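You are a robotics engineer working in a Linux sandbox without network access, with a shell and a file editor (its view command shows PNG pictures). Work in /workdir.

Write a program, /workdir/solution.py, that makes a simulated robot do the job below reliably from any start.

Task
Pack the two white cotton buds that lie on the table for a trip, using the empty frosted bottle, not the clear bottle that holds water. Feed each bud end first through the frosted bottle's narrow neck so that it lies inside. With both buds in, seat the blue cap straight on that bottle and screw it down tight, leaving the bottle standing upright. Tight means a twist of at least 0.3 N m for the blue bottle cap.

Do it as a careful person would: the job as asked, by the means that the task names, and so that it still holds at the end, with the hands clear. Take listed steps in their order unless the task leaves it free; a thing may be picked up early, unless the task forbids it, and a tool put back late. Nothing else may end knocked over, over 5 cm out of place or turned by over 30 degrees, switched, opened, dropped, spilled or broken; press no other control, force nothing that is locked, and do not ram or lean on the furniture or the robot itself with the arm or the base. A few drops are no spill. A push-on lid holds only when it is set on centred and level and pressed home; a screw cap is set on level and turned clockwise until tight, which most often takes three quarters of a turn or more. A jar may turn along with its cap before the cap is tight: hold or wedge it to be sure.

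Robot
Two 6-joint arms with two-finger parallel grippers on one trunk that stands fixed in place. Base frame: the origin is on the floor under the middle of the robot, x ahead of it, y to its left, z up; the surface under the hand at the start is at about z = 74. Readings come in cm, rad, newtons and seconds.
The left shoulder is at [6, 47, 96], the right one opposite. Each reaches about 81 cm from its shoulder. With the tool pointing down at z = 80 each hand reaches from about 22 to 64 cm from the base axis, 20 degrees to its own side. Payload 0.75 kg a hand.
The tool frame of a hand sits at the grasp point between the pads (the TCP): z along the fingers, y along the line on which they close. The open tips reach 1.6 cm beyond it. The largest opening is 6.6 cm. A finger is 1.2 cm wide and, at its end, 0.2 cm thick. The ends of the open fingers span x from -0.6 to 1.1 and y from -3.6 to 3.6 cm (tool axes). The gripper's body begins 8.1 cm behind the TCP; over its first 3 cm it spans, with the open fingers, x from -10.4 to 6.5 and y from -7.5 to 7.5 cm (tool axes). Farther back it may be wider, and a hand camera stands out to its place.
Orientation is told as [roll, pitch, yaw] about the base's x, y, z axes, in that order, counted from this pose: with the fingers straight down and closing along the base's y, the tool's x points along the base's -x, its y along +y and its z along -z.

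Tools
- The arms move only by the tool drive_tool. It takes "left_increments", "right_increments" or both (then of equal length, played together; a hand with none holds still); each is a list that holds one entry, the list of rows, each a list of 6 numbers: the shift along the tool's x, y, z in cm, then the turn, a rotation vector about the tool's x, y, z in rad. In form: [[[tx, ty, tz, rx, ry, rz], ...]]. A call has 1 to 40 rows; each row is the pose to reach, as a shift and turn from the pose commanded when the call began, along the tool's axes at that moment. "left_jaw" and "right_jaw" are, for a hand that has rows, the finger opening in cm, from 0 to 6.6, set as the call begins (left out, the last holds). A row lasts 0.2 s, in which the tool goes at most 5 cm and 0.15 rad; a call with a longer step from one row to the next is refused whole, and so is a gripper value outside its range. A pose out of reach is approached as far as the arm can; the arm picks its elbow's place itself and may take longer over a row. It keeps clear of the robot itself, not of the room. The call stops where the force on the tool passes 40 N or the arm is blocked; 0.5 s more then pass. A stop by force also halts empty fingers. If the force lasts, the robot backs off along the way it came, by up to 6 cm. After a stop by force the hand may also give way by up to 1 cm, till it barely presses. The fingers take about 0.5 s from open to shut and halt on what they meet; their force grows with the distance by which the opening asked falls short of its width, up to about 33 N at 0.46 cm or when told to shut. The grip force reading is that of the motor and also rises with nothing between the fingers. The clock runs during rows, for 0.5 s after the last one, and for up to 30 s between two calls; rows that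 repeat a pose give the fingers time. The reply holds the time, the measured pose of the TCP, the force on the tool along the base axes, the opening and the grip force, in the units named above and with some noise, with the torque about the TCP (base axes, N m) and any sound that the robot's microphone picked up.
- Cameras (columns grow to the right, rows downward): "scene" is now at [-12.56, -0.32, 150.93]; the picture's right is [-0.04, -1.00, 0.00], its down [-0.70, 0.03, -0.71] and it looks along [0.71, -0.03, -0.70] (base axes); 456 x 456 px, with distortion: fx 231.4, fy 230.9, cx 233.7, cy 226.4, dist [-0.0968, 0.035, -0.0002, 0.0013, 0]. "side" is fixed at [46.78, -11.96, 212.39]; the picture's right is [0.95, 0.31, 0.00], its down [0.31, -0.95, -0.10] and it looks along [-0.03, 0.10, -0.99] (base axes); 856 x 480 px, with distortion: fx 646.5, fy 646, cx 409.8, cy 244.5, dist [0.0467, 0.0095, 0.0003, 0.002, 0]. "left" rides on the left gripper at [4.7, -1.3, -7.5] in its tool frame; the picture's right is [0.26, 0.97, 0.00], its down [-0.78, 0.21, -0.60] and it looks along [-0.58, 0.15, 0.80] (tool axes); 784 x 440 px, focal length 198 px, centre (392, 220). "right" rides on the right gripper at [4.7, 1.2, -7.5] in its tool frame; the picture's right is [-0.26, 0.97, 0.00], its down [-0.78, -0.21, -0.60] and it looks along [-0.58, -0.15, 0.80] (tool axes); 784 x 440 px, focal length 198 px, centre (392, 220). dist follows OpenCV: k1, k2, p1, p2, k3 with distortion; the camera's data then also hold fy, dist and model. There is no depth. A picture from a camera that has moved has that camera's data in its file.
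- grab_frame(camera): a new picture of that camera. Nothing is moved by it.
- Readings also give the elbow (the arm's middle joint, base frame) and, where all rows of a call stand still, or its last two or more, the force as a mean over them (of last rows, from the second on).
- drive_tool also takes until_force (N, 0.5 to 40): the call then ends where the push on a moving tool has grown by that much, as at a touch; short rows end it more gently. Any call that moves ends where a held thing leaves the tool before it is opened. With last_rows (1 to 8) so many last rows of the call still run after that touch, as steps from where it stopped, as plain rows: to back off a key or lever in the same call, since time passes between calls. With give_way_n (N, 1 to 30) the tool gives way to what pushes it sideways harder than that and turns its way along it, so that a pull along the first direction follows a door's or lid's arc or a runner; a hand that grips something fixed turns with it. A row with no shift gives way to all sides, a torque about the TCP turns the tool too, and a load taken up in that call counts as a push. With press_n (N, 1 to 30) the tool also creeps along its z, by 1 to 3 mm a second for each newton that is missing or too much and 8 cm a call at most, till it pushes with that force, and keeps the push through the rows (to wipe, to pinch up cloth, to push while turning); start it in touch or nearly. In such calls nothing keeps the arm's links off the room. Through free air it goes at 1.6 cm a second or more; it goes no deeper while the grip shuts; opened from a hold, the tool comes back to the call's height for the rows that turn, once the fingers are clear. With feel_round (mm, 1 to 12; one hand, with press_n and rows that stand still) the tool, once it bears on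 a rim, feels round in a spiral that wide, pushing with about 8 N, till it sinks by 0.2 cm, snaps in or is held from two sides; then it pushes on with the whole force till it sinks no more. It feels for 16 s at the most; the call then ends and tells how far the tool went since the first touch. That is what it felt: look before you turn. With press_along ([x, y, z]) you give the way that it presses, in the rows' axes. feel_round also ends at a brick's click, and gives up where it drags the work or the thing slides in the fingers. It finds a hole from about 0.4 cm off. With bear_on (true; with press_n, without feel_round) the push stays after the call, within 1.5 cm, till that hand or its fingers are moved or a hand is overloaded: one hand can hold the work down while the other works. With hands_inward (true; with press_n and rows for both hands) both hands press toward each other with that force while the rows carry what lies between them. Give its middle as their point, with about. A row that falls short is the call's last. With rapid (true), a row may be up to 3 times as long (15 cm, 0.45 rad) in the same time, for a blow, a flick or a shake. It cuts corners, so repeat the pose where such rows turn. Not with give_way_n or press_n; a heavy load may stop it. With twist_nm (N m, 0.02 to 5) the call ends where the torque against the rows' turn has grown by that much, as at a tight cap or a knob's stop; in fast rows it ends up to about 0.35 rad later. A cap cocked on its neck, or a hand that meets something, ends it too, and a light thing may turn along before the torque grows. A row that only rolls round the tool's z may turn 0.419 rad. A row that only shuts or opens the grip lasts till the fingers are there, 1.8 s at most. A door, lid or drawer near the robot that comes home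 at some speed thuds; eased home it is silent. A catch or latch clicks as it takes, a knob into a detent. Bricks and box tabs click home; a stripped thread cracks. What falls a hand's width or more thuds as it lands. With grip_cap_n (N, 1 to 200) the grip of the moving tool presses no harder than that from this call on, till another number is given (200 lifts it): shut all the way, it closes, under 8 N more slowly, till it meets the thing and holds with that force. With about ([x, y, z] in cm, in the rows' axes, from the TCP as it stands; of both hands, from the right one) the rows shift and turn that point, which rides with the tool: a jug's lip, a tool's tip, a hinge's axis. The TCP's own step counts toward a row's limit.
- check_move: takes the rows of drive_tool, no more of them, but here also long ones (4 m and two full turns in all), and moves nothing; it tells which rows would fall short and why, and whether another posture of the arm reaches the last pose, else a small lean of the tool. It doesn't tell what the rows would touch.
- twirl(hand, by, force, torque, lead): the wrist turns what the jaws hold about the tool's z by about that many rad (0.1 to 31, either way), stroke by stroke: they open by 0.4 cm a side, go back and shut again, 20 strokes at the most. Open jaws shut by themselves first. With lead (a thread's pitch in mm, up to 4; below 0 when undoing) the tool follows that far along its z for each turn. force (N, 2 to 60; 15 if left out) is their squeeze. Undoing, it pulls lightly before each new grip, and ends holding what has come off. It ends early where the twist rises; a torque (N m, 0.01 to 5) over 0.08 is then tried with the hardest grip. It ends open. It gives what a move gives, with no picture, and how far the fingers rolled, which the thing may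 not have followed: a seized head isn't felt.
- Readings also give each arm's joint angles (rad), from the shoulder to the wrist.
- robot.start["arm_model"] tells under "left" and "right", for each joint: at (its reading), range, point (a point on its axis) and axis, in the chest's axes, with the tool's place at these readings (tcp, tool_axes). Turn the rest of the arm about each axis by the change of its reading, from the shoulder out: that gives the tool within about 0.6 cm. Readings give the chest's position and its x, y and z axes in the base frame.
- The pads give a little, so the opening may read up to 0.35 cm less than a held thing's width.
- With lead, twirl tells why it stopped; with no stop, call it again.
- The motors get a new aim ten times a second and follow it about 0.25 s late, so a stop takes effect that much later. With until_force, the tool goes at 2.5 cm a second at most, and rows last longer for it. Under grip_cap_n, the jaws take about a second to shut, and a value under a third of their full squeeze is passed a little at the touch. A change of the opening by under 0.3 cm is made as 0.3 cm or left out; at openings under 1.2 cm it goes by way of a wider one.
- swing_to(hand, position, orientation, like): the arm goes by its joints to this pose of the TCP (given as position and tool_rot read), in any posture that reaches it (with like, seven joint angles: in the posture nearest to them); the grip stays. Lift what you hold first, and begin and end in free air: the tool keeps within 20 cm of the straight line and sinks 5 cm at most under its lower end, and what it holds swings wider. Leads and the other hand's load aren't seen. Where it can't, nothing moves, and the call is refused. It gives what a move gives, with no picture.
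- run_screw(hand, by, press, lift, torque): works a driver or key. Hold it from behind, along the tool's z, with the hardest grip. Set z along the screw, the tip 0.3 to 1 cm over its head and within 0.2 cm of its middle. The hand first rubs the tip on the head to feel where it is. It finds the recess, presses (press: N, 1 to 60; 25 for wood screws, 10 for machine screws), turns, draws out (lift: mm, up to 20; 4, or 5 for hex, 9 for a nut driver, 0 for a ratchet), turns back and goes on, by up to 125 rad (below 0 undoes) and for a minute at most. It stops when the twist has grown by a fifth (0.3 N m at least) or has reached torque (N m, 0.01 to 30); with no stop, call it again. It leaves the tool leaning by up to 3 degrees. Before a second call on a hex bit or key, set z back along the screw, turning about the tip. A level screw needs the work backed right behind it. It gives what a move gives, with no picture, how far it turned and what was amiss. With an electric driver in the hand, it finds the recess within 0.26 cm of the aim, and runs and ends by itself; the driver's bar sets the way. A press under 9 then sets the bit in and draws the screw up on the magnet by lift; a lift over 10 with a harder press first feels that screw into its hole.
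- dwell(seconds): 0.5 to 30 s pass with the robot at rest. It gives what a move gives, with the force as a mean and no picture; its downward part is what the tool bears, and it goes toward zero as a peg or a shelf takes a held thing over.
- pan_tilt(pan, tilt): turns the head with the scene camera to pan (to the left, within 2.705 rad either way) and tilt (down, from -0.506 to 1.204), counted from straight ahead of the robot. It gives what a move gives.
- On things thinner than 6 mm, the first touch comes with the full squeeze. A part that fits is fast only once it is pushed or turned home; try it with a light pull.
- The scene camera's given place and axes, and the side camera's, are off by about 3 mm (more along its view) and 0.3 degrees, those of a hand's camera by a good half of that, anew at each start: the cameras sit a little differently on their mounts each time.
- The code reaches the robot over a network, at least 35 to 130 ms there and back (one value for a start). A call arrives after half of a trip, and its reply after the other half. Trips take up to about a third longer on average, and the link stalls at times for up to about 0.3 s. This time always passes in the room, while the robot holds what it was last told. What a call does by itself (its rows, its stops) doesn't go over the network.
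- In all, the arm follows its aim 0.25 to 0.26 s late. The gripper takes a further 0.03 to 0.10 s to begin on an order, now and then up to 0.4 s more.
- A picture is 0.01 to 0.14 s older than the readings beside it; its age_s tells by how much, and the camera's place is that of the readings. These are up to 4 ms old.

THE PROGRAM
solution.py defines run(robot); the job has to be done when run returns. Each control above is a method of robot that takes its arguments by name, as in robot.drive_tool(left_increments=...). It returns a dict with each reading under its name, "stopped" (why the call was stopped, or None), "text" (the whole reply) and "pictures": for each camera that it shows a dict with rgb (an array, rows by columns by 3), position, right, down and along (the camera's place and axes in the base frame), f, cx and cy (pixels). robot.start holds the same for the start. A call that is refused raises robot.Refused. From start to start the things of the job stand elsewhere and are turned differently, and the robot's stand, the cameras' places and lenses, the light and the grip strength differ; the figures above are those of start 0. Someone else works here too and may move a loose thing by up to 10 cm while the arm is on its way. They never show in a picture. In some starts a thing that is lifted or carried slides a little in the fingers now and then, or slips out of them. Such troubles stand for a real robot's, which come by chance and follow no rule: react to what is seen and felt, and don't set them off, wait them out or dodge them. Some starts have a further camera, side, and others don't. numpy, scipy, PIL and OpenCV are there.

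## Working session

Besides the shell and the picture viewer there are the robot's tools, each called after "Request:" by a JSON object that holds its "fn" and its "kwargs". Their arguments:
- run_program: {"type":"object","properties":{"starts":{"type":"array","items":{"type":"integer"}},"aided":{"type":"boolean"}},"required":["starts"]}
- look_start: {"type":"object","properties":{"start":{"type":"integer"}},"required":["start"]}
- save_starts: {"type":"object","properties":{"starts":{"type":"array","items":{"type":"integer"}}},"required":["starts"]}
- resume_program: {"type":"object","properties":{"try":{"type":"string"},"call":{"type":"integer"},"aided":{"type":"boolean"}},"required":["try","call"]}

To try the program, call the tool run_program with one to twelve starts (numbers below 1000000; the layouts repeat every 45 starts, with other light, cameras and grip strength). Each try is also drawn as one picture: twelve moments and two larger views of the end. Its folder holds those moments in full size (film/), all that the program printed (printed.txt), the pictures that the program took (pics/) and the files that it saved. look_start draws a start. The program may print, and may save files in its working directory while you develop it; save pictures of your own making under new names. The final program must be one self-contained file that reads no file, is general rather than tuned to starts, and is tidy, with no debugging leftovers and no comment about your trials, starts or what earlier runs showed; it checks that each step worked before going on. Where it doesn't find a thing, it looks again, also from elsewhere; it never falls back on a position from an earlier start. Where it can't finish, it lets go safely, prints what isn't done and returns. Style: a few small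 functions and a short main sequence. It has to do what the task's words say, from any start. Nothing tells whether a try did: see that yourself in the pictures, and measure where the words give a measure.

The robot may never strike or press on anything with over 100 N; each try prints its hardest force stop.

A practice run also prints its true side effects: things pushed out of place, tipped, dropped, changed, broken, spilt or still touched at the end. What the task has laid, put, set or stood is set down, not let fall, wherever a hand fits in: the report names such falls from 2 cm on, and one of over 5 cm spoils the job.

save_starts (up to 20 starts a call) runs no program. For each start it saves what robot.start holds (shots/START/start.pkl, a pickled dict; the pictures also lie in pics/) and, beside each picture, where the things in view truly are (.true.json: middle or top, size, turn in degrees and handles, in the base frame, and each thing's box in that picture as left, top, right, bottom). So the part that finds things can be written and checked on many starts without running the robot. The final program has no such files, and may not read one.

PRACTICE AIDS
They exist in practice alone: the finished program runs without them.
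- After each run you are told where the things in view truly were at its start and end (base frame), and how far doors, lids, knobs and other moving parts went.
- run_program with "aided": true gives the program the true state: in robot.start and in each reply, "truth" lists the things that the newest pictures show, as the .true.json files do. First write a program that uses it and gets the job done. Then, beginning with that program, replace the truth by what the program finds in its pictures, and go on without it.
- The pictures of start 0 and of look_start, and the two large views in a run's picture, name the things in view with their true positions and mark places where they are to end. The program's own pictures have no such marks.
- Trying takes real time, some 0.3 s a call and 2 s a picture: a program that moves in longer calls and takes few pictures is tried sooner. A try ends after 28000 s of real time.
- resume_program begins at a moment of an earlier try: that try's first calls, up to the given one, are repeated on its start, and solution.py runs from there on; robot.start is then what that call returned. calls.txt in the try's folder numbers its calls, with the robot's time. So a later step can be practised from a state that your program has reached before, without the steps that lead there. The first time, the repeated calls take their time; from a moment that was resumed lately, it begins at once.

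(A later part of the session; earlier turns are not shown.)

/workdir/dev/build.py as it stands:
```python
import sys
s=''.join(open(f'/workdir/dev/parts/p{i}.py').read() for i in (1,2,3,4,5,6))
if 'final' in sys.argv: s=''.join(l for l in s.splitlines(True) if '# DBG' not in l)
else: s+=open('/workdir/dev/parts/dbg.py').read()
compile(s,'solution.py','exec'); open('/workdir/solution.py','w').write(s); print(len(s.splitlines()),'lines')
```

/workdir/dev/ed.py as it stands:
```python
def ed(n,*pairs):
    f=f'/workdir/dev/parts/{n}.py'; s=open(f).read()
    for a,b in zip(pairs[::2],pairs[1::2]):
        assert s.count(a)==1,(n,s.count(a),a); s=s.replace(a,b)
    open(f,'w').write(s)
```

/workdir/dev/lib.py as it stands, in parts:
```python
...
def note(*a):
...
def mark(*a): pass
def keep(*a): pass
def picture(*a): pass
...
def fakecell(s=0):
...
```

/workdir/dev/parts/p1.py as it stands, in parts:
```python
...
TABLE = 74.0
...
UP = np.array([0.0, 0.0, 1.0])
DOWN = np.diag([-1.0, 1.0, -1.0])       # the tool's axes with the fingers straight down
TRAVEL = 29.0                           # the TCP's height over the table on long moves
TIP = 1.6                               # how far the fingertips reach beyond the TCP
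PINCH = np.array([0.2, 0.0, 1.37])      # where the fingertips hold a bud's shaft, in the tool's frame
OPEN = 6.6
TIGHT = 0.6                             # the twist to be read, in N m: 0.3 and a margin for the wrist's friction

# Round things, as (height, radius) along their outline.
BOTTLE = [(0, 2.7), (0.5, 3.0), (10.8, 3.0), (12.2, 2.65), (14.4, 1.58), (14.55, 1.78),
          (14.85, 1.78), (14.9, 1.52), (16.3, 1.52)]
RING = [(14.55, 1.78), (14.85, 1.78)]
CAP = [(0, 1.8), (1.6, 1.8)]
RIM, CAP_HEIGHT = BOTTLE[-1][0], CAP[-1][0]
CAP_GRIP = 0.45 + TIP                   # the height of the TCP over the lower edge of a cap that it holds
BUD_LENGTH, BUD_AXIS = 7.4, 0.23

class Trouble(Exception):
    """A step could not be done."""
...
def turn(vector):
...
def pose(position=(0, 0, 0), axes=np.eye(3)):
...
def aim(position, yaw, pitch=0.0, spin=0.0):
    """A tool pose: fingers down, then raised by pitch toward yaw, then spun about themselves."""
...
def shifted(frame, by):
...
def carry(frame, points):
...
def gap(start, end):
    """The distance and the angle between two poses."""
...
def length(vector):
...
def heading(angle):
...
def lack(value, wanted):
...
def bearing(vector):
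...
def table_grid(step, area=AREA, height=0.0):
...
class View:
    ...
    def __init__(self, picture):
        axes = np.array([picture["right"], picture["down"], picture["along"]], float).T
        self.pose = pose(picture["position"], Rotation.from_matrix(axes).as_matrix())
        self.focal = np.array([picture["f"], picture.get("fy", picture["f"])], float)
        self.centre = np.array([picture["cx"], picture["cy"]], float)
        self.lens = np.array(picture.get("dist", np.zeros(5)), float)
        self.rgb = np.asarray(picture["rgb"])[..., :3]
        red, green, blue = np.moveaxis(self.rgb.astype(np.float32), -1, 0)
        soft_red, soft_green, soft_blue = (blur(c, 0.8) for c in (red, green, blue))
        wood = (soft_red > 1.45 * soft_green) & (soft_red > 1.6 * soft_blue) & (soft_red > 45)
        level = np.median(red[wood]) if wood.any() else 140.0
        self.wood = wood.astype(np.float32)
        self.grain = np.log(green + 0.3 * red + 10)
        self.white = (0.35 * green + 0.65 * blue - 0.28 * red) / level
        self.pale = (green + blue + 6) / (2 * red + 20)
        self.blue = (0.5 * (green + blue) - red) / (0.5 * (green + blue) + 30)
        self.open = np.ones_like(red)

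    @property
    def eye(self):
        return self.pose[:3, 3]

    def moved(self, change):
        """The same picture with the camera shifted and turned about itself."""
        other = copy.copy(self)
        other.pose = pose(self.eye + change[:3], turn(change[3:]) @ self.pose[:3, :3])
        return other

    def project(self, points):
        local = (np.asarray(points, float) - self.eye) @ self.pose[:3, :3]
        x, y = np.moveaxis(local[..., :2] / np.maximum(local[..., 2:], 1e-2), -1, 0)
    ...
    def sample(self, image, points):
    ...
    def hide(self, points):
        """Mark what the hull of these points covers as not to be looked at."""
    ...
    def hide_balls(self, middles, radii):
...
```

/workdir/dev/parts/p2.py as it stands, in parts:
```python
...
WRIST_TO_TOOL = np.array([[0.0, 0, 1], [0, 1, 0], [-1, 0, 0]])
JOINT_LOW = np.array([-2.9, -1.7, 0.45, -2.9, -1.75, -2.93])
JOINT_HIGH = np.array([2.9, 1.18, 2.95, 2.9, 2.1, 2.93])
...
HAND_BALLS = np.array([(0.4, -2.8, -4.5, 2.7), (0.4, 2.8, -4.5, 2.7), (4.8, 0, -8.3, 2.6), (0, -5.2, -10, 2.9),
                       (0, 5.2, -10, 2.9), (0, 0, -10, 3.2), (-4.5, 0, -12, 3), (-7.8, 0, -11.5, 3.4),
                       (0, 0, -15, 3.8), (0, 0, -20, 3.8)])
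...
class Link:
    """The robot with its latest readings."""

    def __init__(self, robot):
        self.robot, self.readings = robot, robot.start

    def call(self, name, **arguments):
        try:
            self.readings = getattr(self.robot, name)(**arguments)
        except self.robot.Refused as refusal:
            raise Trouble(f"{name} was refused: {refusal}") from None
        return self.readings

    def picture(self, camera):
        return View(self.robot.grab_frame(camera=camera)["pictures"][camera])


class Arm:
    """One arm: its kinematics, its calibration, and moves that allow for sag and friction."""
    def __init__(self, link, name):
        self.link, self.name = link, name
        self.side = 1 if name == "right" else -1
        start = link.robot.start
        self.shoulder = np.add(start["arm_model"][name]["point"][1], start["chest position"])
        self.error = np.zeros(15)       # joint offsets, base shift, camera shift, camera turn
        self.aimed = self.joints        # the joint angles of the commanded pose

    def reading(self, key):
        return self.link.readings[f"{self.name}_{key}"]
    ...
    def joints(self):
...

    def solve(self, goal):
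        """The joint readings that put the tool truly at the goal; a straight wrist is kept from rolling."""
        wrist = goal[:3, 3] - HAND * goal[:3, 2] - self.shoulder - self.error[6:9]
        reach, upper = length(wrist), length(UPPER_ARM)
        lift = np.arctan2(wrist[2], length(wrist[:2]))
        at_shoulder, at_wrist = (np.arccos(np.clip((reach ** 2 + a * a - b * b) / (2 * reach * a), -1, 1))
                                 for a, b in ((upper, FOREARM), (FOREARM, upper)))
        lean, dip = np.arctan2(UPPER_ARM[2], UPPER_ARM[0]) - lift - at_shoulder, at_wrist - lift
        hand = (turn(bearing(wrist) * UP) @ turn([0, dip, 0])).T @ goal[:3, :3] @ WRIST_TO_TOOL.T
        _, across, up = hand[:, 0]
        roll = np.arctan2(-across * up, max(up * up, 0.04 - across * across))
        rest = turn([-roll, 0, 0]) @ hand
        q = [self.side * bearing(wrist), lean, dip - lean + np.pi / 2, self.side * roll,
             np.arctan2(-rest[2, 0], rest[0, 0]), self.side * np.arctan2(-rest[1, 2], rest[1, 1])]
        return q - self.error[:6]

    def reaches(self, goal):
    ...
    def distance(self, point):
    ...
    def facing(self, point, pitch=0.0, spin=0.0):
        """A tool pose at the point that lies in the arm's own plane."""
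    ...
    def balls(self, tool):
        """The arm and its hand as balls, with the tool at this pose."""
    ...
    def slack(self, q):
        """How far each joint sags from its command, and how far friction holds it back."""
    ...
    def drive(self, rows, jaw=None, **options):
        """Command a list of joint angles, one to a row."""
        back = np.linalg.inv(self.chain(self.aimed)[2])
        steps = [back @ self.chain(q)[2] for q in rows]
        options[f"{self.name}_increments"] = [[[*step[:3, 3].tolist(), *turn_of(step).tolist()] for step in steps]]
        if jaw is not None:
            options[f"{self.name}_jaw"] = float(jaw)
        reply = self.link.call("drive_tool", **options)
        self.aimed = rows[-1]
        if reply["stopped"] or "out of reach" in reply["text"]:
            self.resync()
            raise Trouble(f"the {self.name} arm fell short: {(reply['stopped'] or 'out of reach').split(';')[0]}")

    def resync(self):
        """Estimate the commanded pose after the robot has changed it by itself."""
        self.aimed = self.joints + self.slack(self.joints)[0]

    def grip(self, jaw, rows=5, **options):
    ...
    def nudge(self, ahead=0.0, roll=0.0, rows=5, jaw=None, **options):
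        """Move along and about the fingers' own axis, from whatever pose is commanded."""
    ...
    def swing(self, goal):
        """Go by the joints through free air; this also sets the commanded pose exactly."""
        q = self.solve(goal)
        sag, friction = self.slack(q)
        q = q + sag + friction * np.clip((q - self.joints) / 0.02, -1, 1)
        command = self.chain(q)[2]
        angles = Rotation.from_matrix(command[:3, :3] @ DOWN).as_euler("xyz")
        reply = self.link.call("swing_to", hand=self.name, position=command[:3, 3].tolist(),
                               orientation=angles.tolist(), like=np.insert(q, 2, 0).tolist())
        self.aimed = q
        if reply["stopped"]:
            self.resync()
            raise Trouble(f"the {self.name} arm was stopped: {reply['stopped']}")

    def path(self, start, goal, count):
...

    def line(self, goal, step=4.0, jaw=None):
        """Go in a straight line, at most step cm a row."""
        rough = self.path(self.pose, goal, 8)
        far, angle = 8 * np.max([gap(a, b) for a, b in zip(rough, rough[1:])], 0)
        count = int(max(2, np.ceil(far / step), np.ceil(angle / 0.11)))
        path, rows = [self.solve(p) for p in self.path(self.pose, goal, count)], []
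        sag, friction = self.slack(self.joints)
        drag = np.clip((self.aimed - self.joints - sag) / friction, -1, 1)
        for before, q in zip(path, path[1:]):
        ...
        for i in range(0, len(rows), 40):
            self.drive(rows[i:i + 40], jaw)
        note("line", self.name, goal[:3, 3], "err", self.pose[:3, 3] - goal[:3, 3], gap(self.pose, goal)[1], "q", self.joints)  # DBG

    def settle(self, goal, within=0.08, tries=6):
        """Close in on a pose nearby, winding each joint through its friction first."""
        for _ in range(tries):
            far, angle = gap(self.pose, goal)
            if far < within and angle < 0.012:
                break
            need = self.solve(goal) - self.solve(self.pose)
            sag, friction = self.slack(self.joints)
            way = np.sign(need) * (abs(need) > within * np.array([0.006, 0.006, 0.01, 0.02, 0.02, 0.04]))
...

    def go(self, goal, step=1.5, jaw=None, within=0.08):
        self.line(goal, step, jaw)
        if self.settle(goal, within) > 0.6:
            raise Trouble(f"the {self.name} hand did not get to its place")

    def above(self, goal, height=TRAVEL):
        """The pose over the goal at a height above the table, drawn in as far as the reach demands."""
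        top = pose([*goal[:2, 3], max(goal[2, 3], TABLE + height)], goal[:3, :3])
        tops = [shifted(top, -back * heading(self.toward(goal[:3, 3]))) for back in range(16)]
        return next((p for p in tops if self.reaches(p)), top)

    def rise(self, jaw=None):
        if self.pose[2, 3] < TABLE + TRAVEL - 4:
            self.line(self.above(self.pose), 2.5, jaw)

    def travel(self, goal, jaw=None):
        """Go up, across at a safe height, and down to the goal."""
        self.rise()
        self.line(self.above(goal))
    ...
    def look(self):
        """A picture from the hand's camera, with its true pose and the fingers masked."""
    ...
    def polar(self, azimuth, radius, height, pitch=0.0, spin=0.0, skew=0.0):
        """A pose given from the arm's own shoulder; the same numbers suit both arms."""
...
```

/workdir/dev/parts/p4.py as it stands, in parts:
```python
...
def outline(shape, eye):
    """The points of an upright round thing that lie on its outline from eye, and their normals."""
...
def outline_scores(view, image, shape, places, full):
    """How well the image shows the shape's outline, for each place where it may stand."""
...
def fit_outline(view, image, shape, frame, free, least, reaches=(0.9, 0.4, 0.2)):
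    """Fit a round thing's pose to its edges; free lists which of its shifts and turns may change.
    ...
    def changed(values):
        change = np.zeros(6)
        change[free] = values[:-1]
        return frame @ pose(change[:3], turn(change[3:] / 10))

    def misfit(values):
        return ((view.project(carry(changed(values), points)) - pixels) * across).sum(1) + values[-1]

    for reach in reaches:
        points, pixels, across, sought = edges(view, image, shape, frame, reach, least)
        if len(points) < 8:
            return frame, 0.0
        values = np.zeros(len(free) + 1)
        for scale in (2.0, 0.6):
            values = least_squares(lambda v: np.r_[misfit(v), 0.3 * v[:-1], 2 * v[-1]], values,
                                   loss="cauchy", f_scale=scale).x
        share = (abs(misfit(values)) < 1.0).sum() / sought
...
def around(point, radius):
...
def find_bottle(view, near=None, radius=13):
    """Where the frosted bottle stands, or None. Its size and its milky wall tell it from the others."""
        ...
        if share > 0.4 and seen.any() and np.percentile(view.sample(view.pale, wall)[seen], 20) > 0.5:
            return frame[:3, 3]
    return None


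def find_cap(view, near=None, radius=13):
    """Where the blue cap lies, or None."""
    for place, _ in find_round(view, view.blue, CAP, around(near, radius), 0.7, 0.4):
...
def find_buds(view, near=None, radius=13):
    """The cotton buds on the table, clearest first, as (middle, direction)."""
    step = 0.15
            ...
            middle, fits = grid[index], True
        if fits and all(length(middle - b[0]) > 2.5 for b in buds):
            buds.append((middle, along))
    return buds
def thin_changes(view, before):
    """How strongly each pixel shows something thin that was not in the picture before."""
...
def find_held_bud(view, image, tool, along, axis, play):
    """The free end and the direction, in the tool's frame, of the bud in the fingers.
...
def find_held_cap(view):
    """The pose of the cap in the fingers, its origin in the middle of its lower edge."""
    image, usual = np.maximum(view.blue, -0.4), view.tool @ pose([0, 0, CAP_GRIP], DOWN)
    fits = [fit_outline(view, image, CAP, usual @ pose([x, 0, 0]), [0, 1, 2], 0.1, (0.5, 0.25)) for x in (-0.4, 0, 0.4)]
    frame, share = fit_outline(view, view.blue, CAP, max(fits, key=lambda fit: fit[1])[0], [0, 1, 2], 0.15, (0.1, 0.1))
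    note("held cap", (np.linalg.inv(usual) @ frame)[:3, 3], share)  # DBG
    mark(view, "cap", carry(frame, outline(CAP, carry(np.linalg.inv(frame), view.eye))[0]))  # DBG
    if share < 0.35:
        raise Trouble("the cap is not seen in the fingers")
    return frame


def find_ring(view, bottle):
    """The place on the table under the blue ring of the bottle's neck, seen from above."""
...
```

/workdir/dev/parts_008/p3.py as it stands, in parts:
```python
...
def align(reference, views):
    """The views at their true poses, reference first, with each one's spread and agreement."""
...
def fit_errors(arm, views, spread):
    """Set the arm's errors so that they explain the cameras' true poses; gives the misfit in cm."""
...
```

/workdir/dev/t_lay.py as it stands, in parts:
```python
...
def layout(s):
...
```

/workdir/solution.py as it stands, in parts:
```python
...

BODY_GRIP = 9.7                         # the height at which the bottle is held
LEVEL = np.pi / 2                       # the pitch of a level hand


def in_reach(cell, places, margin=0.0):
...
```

```bash
cd /workdir/dev; cp -r parts parts_011; python - <<'E'
from ed import ed
ed('p1',
'''TIGHT = 0.6                             # the twist to be read, in N m: 0.3 and a margin for the wrist's friction
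''','''LEVEL = np.pi / 2                       # the pitch of a level hand
TIGHT = 0.44                            # the twist to be read, in N m: 0.3 and a margin for the wrist's friction
''',
'''CAP_GRIP = 0.45 + TIP                   # the height of the TCP over the lower edge of a cap that it holds
''','''BODY_GRIP = 9.7                         # the height at which the bottle is held
CAP_GRIP = 0.35 + TIP                   # the height of the TCP over the lower edge of a cap that it holds
''',
'''        self.open = np.ones_like(red)
''','''        self.tint = (0.5 * (green + blue) - red) / level
        self.open = np.ones_like(red)
''')
ed('p2',
'[-2.9, -1.7, 0.45, -2.9','[-2.9, -1.7, 0.8, -2.9',
'''    """The robot with its latest readings."""

    def __init__(self, robot):
        self.robot, self.readings = robot, robot.start
''','''    """The robot with its latest readings and its two arms."""

    def __init__(self, robot):
        self.robot, self.readings = robot, robot.start
        self.arms = Arm(self, "left"), Arm(self, "right")
''',
'''from None
        return self.readings
''','''from None
        if self.readings["stopped"]:
            for arm in self.arms:
                arm.resync()
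        return self.readings
''',
'''        self.aimed = self.joints        # the joint angles of the commanded pose
''','''        self.aimed = self.joints        # the joint angles of the commanded pose
        self.adrift = True              # whether these are only estimated
''',
'''    def solve(self, goal):''','''    @property
    def height(self):
        return self.pose[2, 3] - TABLE

    def solve(self, goal):''',
'''        self.aimed = rows[-1]
        if reply["stopped"] or "out of reach" in reply["text"]:
            self.resync()
            raise Trouble(f"the {self.name} arm fell short: {(reply['stopped'] or 'out of reach').split(';')[0]}")
''','''        if reply["stopped"] or "out of reach" in reply["text"]:
            self.resync()
            raise Trouble(f"the {self.name} arm fell short: {(reply['stopped'] or 'out of reach').split(';')[0]}")
        self.aimed = rows[-1]
''',
'''        self.aimed = self.joints + self.slack(self.joints)[0]
''','''        self.aimed, self.adrift = self.joints + self.slack(self.joints)[0], True
''',
'''        self.aimed = q
        if reply["stopped"]:
            self.resync()
            raise Trouble(f"the {self.name} arm was stopped: {reply['stopped']}")
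''','''        if reply["stopped"]:
            raise Trouble(f"the {self.name} arm was stopped: {reply['stopped'].split(';')[0]}")
        self.aimed, self.adrift = q, False
''',
'''    def line(self, goal, step=4.0, jaw=None):
        """Go in a straight line, at most step cm a row."""
        rough = self.path(self.pose, goal, 8)
        far, angle = 8 * np.max([gap(a, b) for a, b in zip(rough, rough[1:])], 0)
        count = int(max(2, np.ceil(far / step), np.ceil(angle / 0.11)))
        path, rows = [self.solve(p) for p in self.path(self.pose, goal, count)], []
        sag, friction''','''    def follow(self, poses, jaw=None):
        """Go through the poses, one to a row, with the commands leading by the sag and the friction."""
        path, rows = [self.solve(p) for p in [self.pose] + poses], []
        sag, friction''',
'''            self.drive(rows[i:i + 40], jaw)
''','''            self.drive(rows[i:i + 40], jaw)

    def line(self, goal, step=4.0, jaw=None):
        """Go in a straight line, at most step cm a row."""
        if self.adrift and self.height > RIM + 7:
            self.swing(self.pose)
        rough = self.path(self.pose, goal, 8)
        far, angle = 8 * np.max([gap(a, b) for a, b in zip(rough, rough[1:])], 0)
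        count = int(max(2, np.ceil(far / step), np.ceil(angle / 0.1)))
        self.follow(self.path(self.pose, goal, count)[1:], jaw)
''',
'''    def go(self, goal, step=1.5, jaw=None, within=0.08):
        self.line(goal, step, jaw)
''','''    def go(self, goal, step, within):
        self.line(goal, step)
''',
'''    def settle(self, goal, within=0.08, tries=6):''','''    def settle(self, goal, within, tries=6):''',
'''        """The pose over the goal at a height above the table, drawn in as far as the reach demands."""
        top = pose([*goal[:2, 3], max(goal[2, 3], TABLE + height)], goal[:3, :3])
        tops = [shifted(top, -back * heading(self.toward(goal[:3, 3]))) for back in range(16)]
        return next((p for p in tops if self.reaches(p)), top)

    def rise(self, jaw=None):
        if self.pose[2, 3] < TABLE + TRAVEL - 4:
            self.line(self.above(self.pose), 2.5, jaw)
''','''        """The pose over the goal at a height above the table, drawn in as far as the reach demands.

        A hand that is nearly level is turned into the arm's plane, as its wrist is nearly straight there."""
        toward = self.toward(goal[:3, 3])
        swivel = toward - bearing(goal[:3, 2]) if goal[2, 2] > -0.6 else 0
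        top = pose([*goal[:2, 3], max(goal[2, 3], TABLE + height)], turn(swivel * UP) @ goal[:3, :3])
        return next(filter(self.reaches, (shifted(top, -back * heading(toward)) for back in range(16))), top)

    def rise(self):
        if self.height < TRAVEL - 4:
            self.line(self.above(self.pose), 2.5)
''')
ed('p4',
'''    """Where the blue cap lies, or None."""''','''    """The pose of the blue cap on the table, or None."""''',
'''> 0.04:
            return frame[:3, 3]
    return None
''','''> 0.04:
            return frame
    return None


def find_cap_on(view, bottle):
    """The height of the lower edge of a cap on the bottle and whether it sits straight; None for a bare neck."""
    patch = bottle + [[x, y, 0] for x in (-0.6, 0, 0.6) for y in (-0.6, 0, 0.6)]
    top, wall = (np.median(view.sample(view.blue, patch + z * UP)) for z in (RIM + 0.3, 11))
    frame, share = fit_outline(view, view.blue, CAP, pose(bottle + (RIM - 1.1) * UP), [2], 0.1, (0.6, 0.3))
    note("cap on?", top - wall, frame[2, 3] - TABLE, share)  # DBG
    return (frame[2, 3] - TABLE, share > 0.7) if top - wall > 0.19 else None
''',
'''    """The cotton buds on the table, clearest first, as (middle, direction)."""''',
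'''    """The poses of the cotton buds on the table, clearest first, with x along them."""''',
'''all(length(middle - b[0]) > 2.5 for b in buds):
            buds.append((middle, along))''','''all(length(middle - bud[:3, 3]) > 2.5 for bud in buds):
            buds.append(pose(middle, turn(bearing(along) * UP)))''',
'''    """The pose of the cap in the fingers, its origin in the middle of its lower edge."""
    image, usual = np.maximum(view.blue, -0.4), view.tool @ pose([0, 0, CAP_GRIP], DOWN)
    fits = [fit_outline(view, image, CAP, usual @ pose([x, 0, 0]), [0, 1, 2], 0.1, (0.5, 0.25)) for x in (-0.4, 0, 0.4)]
    frame, share = fit_outline(view, view.blue, CAP, max(fits, key=lambda fit: fit[1])[0], [0, 1, 2], 0.15, (0.1, 0.1))
''','''    """The middle of the held cap's lower edge, in the tool's frame."""
    usual = view.tool @ pose([0, 0, CAP_GRIP], DOWN)
    frame, share = max((fit_outline(view, view.tint, CAP, usual @ pose([x, 0, 0]), [0, 1], 0.04, (0.4, 0.2, 0.1))
                        for x in (-0.4, 0, 0.4)), key=lambda fit: fit[1])
''',
'''    if share < 0.35:
        raise Trouble("the cap is not seen in the fingers")
    return frame
''','''    if share < 0.3:
        raise Trouble("the cap is not seen in the fingers")
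    return carry(np.linalg.inv(view.tool), frame[:3, 3])
''')
open('parts/p4.py','a').truncate(len(open('parts/p4.py').read().rstrip().encode())+1)
open('parts/p4.py','a').write('''

def find_ring_under(view, bottle, cap):
    """The same place, from the arc of the ring that shows beside the cap held just over it."""
    middle = carry(view.tool, cap)
    view.hide(middle + outline([(z, r + 0.08) for z, r in CAP], view.eye - middle)[0])
    frame, share = fit_outline(view, view.tint, RING, pose(bottle), [0, 1], 0.03, (0.35, 0.2, 0.1))
    note("ring under", frame[:3, 3] - bottle, share)  # DBG
    mark(view, "ring", carry(frame, outline(RING, view.eye - frame[:3, 3])[0]))  # DBG
    return frame[:3, 3] if share > 0.2 else bottle


''')
E
cat > parts/p5.py <<'E'
# ---------------------------------------------------------------- looking about

# Hand poses for pictures of the table: azimuth, radius, height, pitch, spin, skew.
CALIBRATION_SPOTS = [(0.5, 40, 26), (0.9, 50, 26, 0, 1.2), (0.9, 52, 26, 0, -1.5), (0.8, 62, 28, 0.7, 2.8),
                     (0.9, 60, 30, 0.8, 1.5, 0.4), (0.35, 33, 26, 0, -1.0)]
SEARCH_SPOTS = [(0.2, 36, 28), (0.8, 36, 28), (0.9, 51, 27), (0.6, 64, 29, 0.7, 2.8)]


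class Cell:
    """The two arms and the head, with what is known of the job so far."""

    def __init__(self, robot):
        self.link = Link(robot)
        self.left, self.right = self.arms = self.link.arms
        self.head = None        # the true pose of the head's camera
        self.bottle = None      # where the bottle was last seen
        self.home = None        # where it stood before it was carried
        self.tried = []         # the places at which a bud has been reached for
        self.holding = {}       # for a hand that holds something: the pose at which to set it down

    def other(self, arm):
        return self.left if arm is self.right else self.right

    def park(self):
        for arm in self.arms:
            arm.park()

    def overview(self):
        view = self.link.picture("scene")
        view.pose = self.head
        for arm in self.arms:
            view.hide_balls(*arm.balls(arm.pose))
        keep(view, "scene")  # DBG
        return view

    def views(self):
        """Pictures of the table: from the head first, then from several places with each hand."""
        self.park()
        yield self.overview()
        for arm in self.arms:
            for spot in SEARCH_SPOTS:
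                arm.swing(arm.polar(*spot))
                yield arm.look()
            arm.park()

    def search(self, finder, name):
        for view in self.views():
            found = finder(view)
            if found is not None:
                self.park()
                return found
        self.tried.clear()
        raise Trouble(f"{name} was not found")

    def without_bottle(self, view):
        view.hide(self.bottle + outline([(z, r + 0.5) for z, r in BOTTLE], view.eye - self.bottle)[0])
        return view


def calibrate(cell):
    """Find the errors of both arms' readings from pictures of the table."""
    cell.park()
    cell.link.call("pan_tilt", pan=0.0, tilt=0.85)
    overview, views = cell.link.picture("scene"), []
    keep(overview, "scene")  # DBG
    for arm in cell.arms:
        for spot in CALIBRATION_SPOTS:
            arm.swing(arm.polar(*spot))
            views.append(arm.look())
        arm.park()
    views, spread, agreement = align(overview, views)
    note("agreement", agreement)  # DBG
    cell.head = views[0].pose
    for arm, own in zip(cell.arms, np.arange(1, len(views)).reshape(2, -1)):
        own = own[agreement[own] > 0.55]
        if len(own) < 4 or fit_errors(arm, [views[i] for i in own], spread[own]) > 0.3:
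            raise Trouble(f"the {arm.name} arm could not be calibrated")
        note("error", arm.name, np.degrees(arm.error[:6]), arm.error[6:])  # DBG


def locate_bottle(cell):
    cell.bottle = cell.search(find_bottle, "the frosted bottle")


def see_bottle(cell, view, within=np.inf):
    place = find_bottle(view, cell.bottle)
    if place is None or length(place - cell.bottle) > within:
        raise Trouble("the bottle is not seen where it stood")
    cell.bottle = place
    return place


def watch_bottle(cell, arm):
    """Bring a hand's camera near the bottle and measure where it stands; gives the picture."""
    for _ in range(3):
        back = -heading(arm.toward(cell.bottle))
        spots = [arm.facing(cell.bottle + (RIM + 9) * UP + far * back, pitch)
                 for far in (9, 13, 17, 21, 25) for pitch in (0.25, 0.5, 0.75)]
        arm.line(next(filter(arm.reaches, spots), spots[-1]))
        view, expected = arm.look(), cell.bottle
        if length(see_bottle(cell, view) - expected) < 3:
            return view
    raise Trouble("the bottle does not stay in its place")


def check_bottle(cell):
    """Make sure from the head that the bottle has not been moved."""
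    view, places = cell.overview(), table_grid(0.6, around(cell.bottle, 2.7)).reshape(-1, 3)
    scores = outline_scores(view, view.pale, BOTTLE, places, 0.25)
    note("check", scores[length(places - cell.bottle) < 1.0].max(), scores.max())  # DBG
    if scores[length(places - cell.bottle) < 1.0].max() < max(0.3, 0.85 * scores.max()):
        raise Trouble("the bottle has been moved")


def free_places(cell, views, start, things):
    """Places on the table, each with the free room round it and the least room on the way there from start."""
    step, area = 0.5, (18, 80, -40, 32)
    grid, views = table_grid(step, area), [cell.without_bottle(view) for view in views]
    seen, wood = (np.array([v.sample(getattr(v, name), grid) > 0.5 for v in views]) for name in ("open", "wood"))
    free = seen.any(0) & ~(seen & ~wood).any(0) | (length(grid - start) < 4.5)
    for thing in things:
        free &= length((grid - thing)[..., :2]) > 2.5
    picture("free", free * 255)  # DBG
    places = grid[grid[..., 0] > 25]
    ways = (np.linspace(start, places, 30)[..., :2] - area[::2]) / step
    room = ndimage.map_coordinates(ndimage.distance_transform_edt(free) * step, np.moveaxis(ways, -1, 0), order=1)
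    return places, room[-1], room.min(0)


# ---------------------------------------------------------------- grasping and carrying

def reachable(grasps):
    """Of (cost, arm, pose) grasps, the cheapest few that are in reach."""
    usable = (g for g in sorted(grasps, key=lambda g: g[0]) if g[1].reaches(g[2]) and g[1].reaches(g[1].above(g[2])))
    return list(itertools.islice(usable, 40))


def clearance(arm, tool, bottle):
    """How near the arm comes to the bottle on its way down to a pose."""
    nearest = []
    for step in arm.path(arm.above(tool), tool, 4):
        middles, radii = arm.balls(step)
        on_axis = bottle + np.clip(middles[:, 2:] - TABLE, 0, RIM - 3) * UP
        nearest.append((length(middles - on_axis) - radii - 3).min())
    return min(nearest)


def best_grasp(cell, grasps):
    """The arm and the pose of the best grasp that keeps clear of the bottle, or None."""
    rated = []
    for cost, arm, tool in grasps:
        room, q = clearance(arm, tool, cell.bottle), arm.solve(tool)
        far_side = carry(tool, HAND_BALLS[:, :3])[:, 0].max()
        if room > 1.0:
            cost += lack(room, 4) + 8 * lack(q[2], 1.0) + 0.1 * abs(q[5]) + 0.5 * lack(62, far_side)
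            rated.append((cost, arm, tool))
    return min(rated, key=lambda grasp: grasp[0])[1:] if rated else None


def hover(cell, thing, grasps, finder, jaw):
    """Bring a hand over a thing, following it with the hand's camera; gives the arm, its grasp and the thing."""
    for _ in range(3):
        best = best_grasp(cell, grasps(cell, thing))
        if best is None:
            raise Trouble("no hand gets at the thing to pick")
        arm, tool = best
        cell.other(arm).park()
        arm.travel(arm.above(tool, 8), jaw)
        planned, thing = thing, finder(arm.look(), thing[:3, 3])
        if thing is None:
            raise Trouble("the thing to pick is not where it was seen")
        if thing[:3, 0] @ planned[:3, 0] < 0:
            thing = thing @ pose(axes=turn(np.pi * UP))
        tool = thing @ np.linalg.inv(planned) @ tool
        far, angle = gap(planned, thing)
        note("hover", arm.name, far, angle, tool[:3, 3], tool[:3, 2], arm.solve(tool))  # DBG
        if far < 2.0 and angle < 0.3 and arm.reaches(tool):
            return arm, tool, thing
    raise Trouble("the hand could not be brought over the thing to pick")


def release(cell, arm, jaw=OPEN):
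    """Open a hand and take it clear, drawing it back first if it is at the bottle."""
    arm.grip(jaw)
    cell.holding.pop(arm, None)
    back = 0 if cell.bottle is None else lack(length((arm.pose[:3, 3] - cell.bottle)[:2]), 6.5)
    if back > 0.5 and arm.height < RIM + 5:
        arm.line(arm.pose @ pose([0, 0, -back]), 1.0)
    arm.park()


def side_grip(arm, place, back=0.0):
    """The pose that holds a bottle at this place from the side, keeping the hand off the robot's stand."""
    yaw = max(arm.side * arm.toward(place), np.arccos(np.clip((place[0] - 23.5) / 14, 0, 1)))
    dip = 0.25 if arm.name == "right" else 0.12
    return aim(place + BODY_GRIP * UP, arm.side * yaw, LEVEL - dip) @ pose([0, 0, -back])


def grip_bottle(cell, arm):
    """Move in on the bottle's body from the side and shut the fingers on it."""
    arm.travel(side_grip(arm, cell.bottle, 6.5), OPEN)
    for back in (5.0, 0.0):
        arm.go(side_grip(arm, cell.bottle, back), 0.7, 0.2)
        check_bottle(cell)
    opening = arm.grip(0, 9, grip_cap_n=18)
    note("bottle grip", opening, arm.reading("finger_force"))  # DBG
    if opening < 5.2:
        raise Trouble("the fingers did not shut on the bottle")


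def move_bottle(cell, things, rate):
    """Carry the bottle, just over the table, to the free place to which rate gives the least cost."""
    arm = cell.right if 38 < cell.right.distance(cell.bottle) < 75 else cell.left
    views = [cell.overview(), watch_bottle(cell, arm)]
    places, room, way = free_places(cell, views, cell.bottle, things)
    beyond = lack(18, abs(arm.distance(places) - 56.5))
    best = (rate(places) + 10 * lack(room, 4.5) + 0.5 * lack(way, 4) + 100 * beyond).argmin()
    note("place", arm.name, places[best], rate(places)[best], room[best], way[best])  # DBG
    lift = (1.6 if way[best] > 3.7 else 3.8) * UP
    grip_bottle(cell, arm)
    if cell.home is None:
        cell.home = cell.bottle
    start = cell.holding[arm] = arm.pose
    end = shifted(side_grip(arm, places[best]), (arm.height - BODY_GRIP) * UP)
    arm.line(shifted(start, lift), 0.5)
    arm.line(shifted(end, lift), 1.2)
    cell.holding[arm], cell.bottle = end, places[best]
    arm.line(shifted(end, -0.15 * UP), 0.4)
    release(cell, arm)
    see_bottle(cell, cell.overview())


def out_of_reach(cell, places, margin=0.0):
    """How far a bottle there is from where the right hand gets over it and both hands get to it level."""
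    return (lack(6 - margin, abs(cell.right.distance(places) - 48)) + lack(places[..., 0], 33 + margin)
            + lack(12 - margin, abs(cell.left.distance(places) - 62.5)))


def make_room(cell, thing, grasps):
    """Move the bottle if the hands cannot work on it, or if it is in the way of grasping the thing."""
    def rate(places):
        return (100 * out_of_reach(cell, places, 1.0) + 0.05 * length(places - cell.bottle)
                + 3 * lack(length(places - things[0]), 12) + sum(0.3 * lack(length(places - t), 16) for t in things))

    if not grasps:
        raise Trouble("the thing to pick is out of reach")
    if out_of_reach(cell, cell.bottle) or best_grasp(cell, grasps) is None:
        view = cell.without_bottle(cell.overview())
        things = [t[:3, 3] for t in [thing, find_cap(view)] + find_buds(view) if t is not None]
        move_bottle(cell, things, rate)


def return_bottle(cell):
    """Put the bottle back if it has been carried far."""
    locate_bottle(cell)
    if cell.home is not None and length(cell.bottle - cell.home) > 15:
        move_bottle(cell, [], lambda places: length(places - cell.home))


# ---------------------------------------------------------------- the buds

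def bud_grasps(cell, bud):
    """Pinches near either end of the bud; for a far bud the hand leans along it, or a little across it."""
    grasps = []
    for way, lean, tilt, skew in itertools.product((bud[:3, 0], -bud[:3, 0]), (0, 0.2, 0.35, 0.5, 0.6),
                                                   (0, -0.15, 0.15, -0.3, 0.3, -0.42, 0.42), (0, -0.22, 0.22)):
        tool = aim(bud[:3, 3] - 1.8 * way, bearing(way) + skew, lean, np.pi)
        tool = pose(tool[:3, 3], turn(tilt * way) @ tool[:3, :3]) @ pose(-PINCH)
        cost = 8 * lean + 16 * abs(tilt) + 6 * abs(skew)
        grasps += [(cost + 0.02 * arm.distance(bud[:3, 3]), arm, tool) for arm in cell.arms if tool[2, 2] < -0.76]
    return reachable(grasps)


def next_bud(cell, view, near=None, radius=13):
    """The clearest bud in the picture that has not been reached for twice in vain, or None."""
    buds = find_buds(cell.without_bottle(view), near, radius)
    return next((bud for bud in buds if sum(length(bud[:3, 3] - place) < 2 for place in cell.tried) < 2), None)


def pick_bud(cell, bud):
    """Pinch a bud off the table; gives the arm, and the bud's free end and direction in its tool frame."""
    def nearest(view, near):
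        return min(find_buds(cell.without_bottle(view), near), key=lambda b: length(b[:3, 3] - near), default=None)

    arm, tool, _ = hover(cell, bud, bud_grasps, nearest, 3.0)
    arm.go(tool @ pose([0, 0, -1.5]), 1.0, 0.12)
    arm.look()  # DBG
    arm.line(shifted(tool, -0.35 * UP), 0.3, 1.8)
    note("on table", arm.pose[:3, 3] - tool[:3, 3], arm.reading("wrist_force"))  # DBG
    opening = arm.grip(0, grip_cap_n=200)
    note("pinched", arm.pose[:3, 3] - tool[:3, 3], arm.opening, arm.reading("finger_force"))  # DBG
    if not 0.15 < opening < 0.7:
        raise Trouble("the fingers did not shut on the bud")
    cell.holding[arm] = tool
    along = np.cross(tool[2, :3], [0, 1, 0])
    along /= length(along)
    arm.line(arm.above(tool, 5), 0.7)
    view = arm.look()
    tip, _ = find_held_bud(view, view.white, view.tool, along, 2, 0.1)
    return arm, PINCH + along * ((tip - PINCH) @ along), along


def over_neck(cell, arm, tip, along, height):
    """The pose that holds the bud upright with its free end so high over the middle of the neck."""
    pitch = LEVEL - max(np.arctan2(along[2], along[0]), -0.1)
    return arm.facing(cell.bottle + (RIM + height) * UP, pitch) @ pose(-tip)


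def aim_bud(cell, arm, tip, along):
    """Bring the bud's end over the neck, guided by the other hand's camera; gives the bud's direction."""
    watcher = cell.other(arm)
    arm.travel(shifted(over_neck(cell, arm, tip, along, 3.0), -6 * heading(arm.toward(cell.bottle))))
    before = watch_bottle(cell, watcher)
    for _ in range(4):
        arm.go(over_neck(cell, arm, tip, along, 2.5), 1.0, 0.15)
        view, free = watcher.look(), length(tip - PINCH)
        see_bottle(cell, view, 1.0)
        end, along = find_held_bud(view, thin_changes(view, before), arm.pose, along, 1, 0.7)
        tip = end + along * lack(length(end - PINCH), free)
        miss, way = carry(arm.pose, tip) - cell.bottle, arm.pose[:3, :3] @ along
        note("miss", miss, way)  # DBG
        if length(miss[:2]) < 0.45 and way[2] < -0.97:
            return way
    raise Trouble("the bud could not be brought over the neck")


def feed_bud(cell, bud):
    """Pick the bud up, lower it end first into the neck and let it slide in."""
    make_room(cell, bud, bud_grasps(cell, bud))
    arm, tip, along = pick_bud(cell, bud)
    way = aim_bud(cell, arm, tip, along)
    try:
        arm.line(shifted(arm.pose, (carry(arm.pose, PINCH)[2] - TABLE - RIM - 1.8) * way), 0.6)
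    except Trouble:
        if arm.opening > 0.15:      # else the bud has slid down by itself; check_table looks for one beside
            raise
    see_bottle(cell, cell.other(arm).look(), 0.6)
    arm.grip(2.0)
    del cell.holding[arm]
    cell.other(arm).look()  # DBG
    cell.other(arm).park()
    arm.park()


def pack_bud(cell):
    locate_bottle(cell)
    bud = cell.search(lambda view: next_bud(cell, view), "a cotton bud")
    cell.tried.append(bud[:3, 3])
    feed_bud(cell, bud)


def check_table(cell):
    """Make sure from two sides that no bud lies round the bottle, and pack one that does."""
    locate_bottle(cell)
    views = [cell.overview(), watch_bottle(cell, cell.right)]
    cell.park()
    strays = [bud for bud in (next_bud(cell, view, cell.bottle, 22) for view in views) if bud is not None]
    if strays:
        cell.tried.append(strays[0][:3, 3])
        feed_bud(cell, strays[0])
        check_table(cell)


# ---------------------------------------------------------------- the cap

SEAT_SPIN = -2.1                        # the hand's spin as the cap is set on: far back, for a long first stroke


def cap_grasps(cell, cap):
    """The right hand's grasps from straight above or, where it has none, leaning ones to fetch the cap with."""
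    place, right = cap[:3, 3], cell.right
    upright = [(0, right, right.facing(place + CAP_GRIP * UP, 0, spin)) for spin in np.arange(-7, 8) * 0.39]
    leaning = [(10 * lean, arm, arm.facing(place + 1.1 * UP, lean) @ pose([-0.2, 0, -1.0]))
               for arm in cell.arms for lean in (0.15, 0.3, 0.5, 0.7)]
    return reachable(upright) or reachable(leaning)


def pick_cap(cell, cap):
    arm, tool, cap = hover(cell, cap, cap_grasps, find_cap, 5.6)
    arm.go(shifted(tool, 2.5 * UP), 1.0, 0.12)
    again = find_cap(arm.look(), cap[:3, 3])
    if again is None or gap(cap, again)[0] > 0.7:
        raise Trouble("the cap has been moved")
    arm.go(tool, 0.5, 0.08)
    opening = arm.grip(0, 9, grip_cap_n=200)
    note("cap grip", opening, arm.reading("finger_force"), arm.pose[:3, 3] - tool[:3, 3])  # DBG
    if abs(opening - 3.4) > 0.4:
        raise Trouble("the fingers did not shut on the cap")
    cell.holding[arm] = tool
    arm.line(arm.above(tool, 6), 0.8)
    return arm


def bring_nearer(cell, arm, cap, view):
    """Set the held cap down at a free place where the right hand gets straight over it."""
    places, room, _ = free_places(cell, [view], cap, [])
    cost = (0.05 * length(places - cap) + 10 * lack(room, 4) + lack(length(places - cell.bottle), 18)
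            + 3 * lack(54, cell.right.distance(places)) + 3 * lack(arm.distance(cap), arm.distance(places)))
    for place in places[np.argsort(cost)[:2000:10]]:
        tool = pose(place, turn((arm.toward(place) - arm.toward(cap)) * UP)) @ pose(-cap) @ cell.holding[arm]
        if best_grasp(cell, reachable([(0, arm, tool)])):
            cell.holding[arm] = tool
            break
    set_down(cell, arm)


def set_down(cell, arm):
    """Set what a hand holds on the table and let go of it."""
    tool = cell.holding[arm]
    if tool[2, 2] > -0.6:
        arm.line(shifted(tool, (arm.pose[2, 3] - tool[2, 3]) * UP), 1.2)
    else:
        arm.travel(shifted(tool, 2 * UP))
    arm.line(tool, 0.4)
    release(cell, arm, min(arm.opening + 2, OPEN))


def take_cap(cell):
    """Get the cap into the right hand, level; one that lies too far for that is brought nearer first."""
    for _ in range(3):
        cap = cell.search(find_cap, "the blue cap")
        make_room(cell, cap, cap_grasps(cell, cap))
        view = cell.overview()
        arm = pick_cap(cell, cap)
        if cell.holding[arm][2, 2] < -0.999:
            return
        bring_nearer(cell, arm, cap[:3, 3], view)
    raise Trouble("the cap could not be brought into reach")


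def over_bottle(cell, height, cap=(0, 0, CAP_GRIP)):
    """The right hand's pose with the lower edge of the cap at this height, on the bottle's axis."""
    return cell.right.facing(cell.bottle + height * UP, 0, SEAT_SPIN) @ pose(np.negative(cap))


def hold_bottle(cell):
    """Hold the bottle down on the table with the left hand, while the right one waits near by."""
    left, right = cell.arms
    right.rise()
    right.line(right.above(shifted(over_bottle(cell, RIM), -15 * heading(right.toward(cell.bottle)))))
    watch_bottle(cell, left)
    grip_bottle(cell, left)
    left.line(shifted(left.pose, -0.4 * UP), 0.2)


def lower_cap(arm, rim):
    """Lower the cap onto the neck, circling gently while it rests on the rim; tells whether it went on."""
    seat = shifted(rim, -0.5 * UP)
    arm.line(seat, 0.15)
    for radius in (0.15, 0.3, 0.45, 0.6):
        note("down", radius, arm.pose[:3, 3] - rim[:3, 3], arm.reading("wrist_force"))  # DBG
        if arm.pose[2, 3] < seat[2, 3] + 0.22:
            break
        arm.follow([shifted(seat, radius * heading(angle)) for angle in np.linspace(0, 2 * np.pi, 14)] + [seat])
    arm.nudge(roll=-0.6, rows=15, press_n=5)
    note("pressed", arm.pose[:3, 3] - rim[:3, 3], arm.reading("wrist_force"))  # DBG
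    arm.look()  # DBG
    return arm.pose[2, 3] < rim[2, 3] - 0.5


def seat_cap(cell):
    """Centre the cap over the neck by the hand's camera and set it on."""
    arm = cell.right
    for _ in range(3):
        arm.line(over_bottle(cell, RIM + 4) @ pose([-4.7, -1.2, 0]), 2.0)
        view = arm.look()
        cell.bottle, cap = find_ring(view, cell.bottle), find_held_cap(view)
        arm.line(over_bottle(cell, RIM + 1.5, cap), 1.0)
        for _ in range(2):
            arm.go(over_bottle(cell, RIM + 0.6, cap), 0.3, 0.06)
            cell.bottle = find_ring_under(arm.look(), cell.bottle, cap)
        if lower_cap(arm, over_bottle(cell, RIM, cap)):
            del cell.holding[arm]
            return
        arm.nudge(ahead=-4, rows=8)
    raise Trouble("the cap did not go onto the neck")


def stroke(arm):
    """Turn the cap clockwise as far as the wrist goes, by small steps once it resists; tells whether it is tight."""
    while arm.joints[5] < 2.4:
        room, twists = 2.5 - arm.joints[5], []
        if not arm.nudge(roll=room, rows=int(np.clip(room / 0.13, 2, 40)), press_n=4, twist_nm=0.3)["stopped"]:
            break
        while arm.joints[5] < 2.85 and len(twists) < 40 and (len(twists) < 6 or max(twists[-4:]) > 0.2):
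            arm.nudge(roll=0.03, rows=2)
            twists.append(arm.reading("wrist_torque")[2])
            note("twist", arm.joints[5], twists[-1])  # DBG
            if twists[-1] > TIGHT + 0.18 or sum(twist > TIGHT for twist in twists) >= 6:
                return True
        if len(twists) == 40:
            break
    return False


def screw_cap(arm):
    """Screw the cap down, stroke by stroke, and let go of it."""
    for _ in range(4):
        arm.nudge(jaw=0, grip_cap_n=200)
        if abs(arm.opening - 3.4) > 0.4:
            raise Trouble("the fingers did not shut on the cap")
        tight = stroke(arm)
        note("stroke", tight, arm.height - CAP_GRIP, arm.joints[5], arm.reading("wrist_torque"))  # DBG
        arm.look()  # DBG
        arm.nudge(roll=-0.03 * tight, rows=2)
        arm.nudge(jaw=5.6)
        if tight:
            arm.nudge(ahead=-4, jaw=OPEN)
            return
        arm.nudge(roll=-3.0, rows=12)
    raise Trouble("the cap did not come up tight")


def close_bottle(cell):
    """Seat the cap, unless it is on already, and screw it tight while the left hand holds the bottle."""
    left, right = cell.arms
    locate_bottle(cell)
    sitting = find_cap_on(watch_bottle(cell, right), cell.bottle)
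    if sitting is None:
        take_cap(cell)
        hold_bottle(cell)
        seat_cap(cell)
    else:
        hold_bottle(cell)
        right.travel(over_bottle(cell, RIM + 2), OPEN)
        right.go(over_bottle(cell, sitting[0] + 0.15), 0.5, 0.12)
    screw_cap(right)
    right.park()
    release(cell, left)
    sitting = find_cap_on(watch_bottle(cell, right), cell.bottle)
    right.park()
    if sitting is None or not sitting[1] or sitting[0] > RIM - 0.8:
        raise Trouble("the cap does not sit straight and fully down")


E
cat > parts/p6.py <<'E'
# ---------------------------------------------------------------- the job

STEPS = [(calibrate, "calibrating the arms"), (pack_bud, "packing the first bud"),
         (pack_bud, "packing the second bud"), (check_table, "checking that no bud is left out"),
         (close_bottle, "screwing the cap on"), (return_bottle, "putting the bottle back")]


def let_go(cell):
    """Set down what the hands hold, open them and take them clear."""
    for arm in (cell.right, cell.left):
        if arm not in cell.holding or arm.opening < 0.15:
            release(cell, arm)
        elif cell.holding[arm][2, 2] < -0.6:
            arm.rise()
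    for arm in list(cell.holding):
        set_down(cell, arm)


def attempt(cell, step, tries):
    """Do a step, starting it afresh with empty hands when it goes wrong; tells whether it worked."""
    for _ in range(tries):
        try:
            step(cell)
            return True
        except (Trouble, ArithmeticError, LookupError, ValueError, cv2.error) as trouble:
            note("TROUBLE", trouble, "" if isinstance(trouble, Trouble) else traceback.format_exc())  # DBG
            print(trouble)
            if step is not let_go and not attempt(cell, let_go, 4):
                break
    return False


def run(robot):
    cell = Cell(robot)
    for i, (step, _) in enumerate(STEPS):
        note("STEP", _)  # DBG
        if not attempt(cell, step, 7):
            print("Not done:", ", ".join(name for _, name in STEPS[i:]))
            return
    print("Both buds are in the bottle and the cap is tight.")
E
sed -i '/^import contextlib/d' parts/p1.py
cat > t_plan.py <<'E'
from lib import *
from t_lay import layout
cell=fakecell()
for s in range(45):
    B,C,U=layout(s); cell.bottle=np.array([*B[0],74.]); t=time.time(); out=[]
    for u in U:
        bud=pose([*u[:2],74.23],turn(np.radians(u[2])*UP)); G=bud_grasps(cell,bud)
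        b=cell.bottle; cell.bottle=np.array([0,0,74.]); g=best_grasp(cell,G); cell.bottle=b
        if g is None or g[1][2,2]>-.999:
            out.append(None if g is None else '%s lean%.2f tilt%.2f skew%.2f q2 %.2f'%(g[0].name[0],np.arcsin(abs(g[1][:3,2]@bud[:3,0])),np.arcsin(abs(g[1][2,1])),np.arcsin(abs(g[1][:3,1]@bud[:3,0])),g[0].solve(g[1])[2]))
    for c in C:
        g=cap_grasps(cell,pose([*c,74.]))
        if not g or g[0][2][2,2]>-.999: out.append(('cap',len(g)))
    if out: print(s,out,round(time.time()-t,1))
E
python build.py && OMP_NUM_THREADS=1 python t_plan.py
```

```text
1392 lines
0 ['r lean0.20 tilt0.00 skew0.00 q2 0.92'] 0.2
1 ['l lean0.50 tilt0.00 skew0.00 q2 0.96', 'l lean0.00 tilt0.42 skew0.00 q2 0.99'] 0.2
2 ['l lean0.00 tilt0.15 skew0.00 q2 0.91', ('cap', 5)] 0.2
7 ['r lean0.20 tilt0.00 skew0.00 q2 1.01'] 0.2
16 ['r lean0.50 tilt0.00 skew0.00 q2 0.99', 'l lean0.60 tilt0.00 skew0.00 q2 0.91'] 0.2
18 ['r lean0.00 tilt0.15 skew0.00 q2 0.92'] 0.2
21 [('cap', 8)] 0.2
25 ['l lean0.50 tilt0.00 skew0.00 q2 0.94'] 0.2
```

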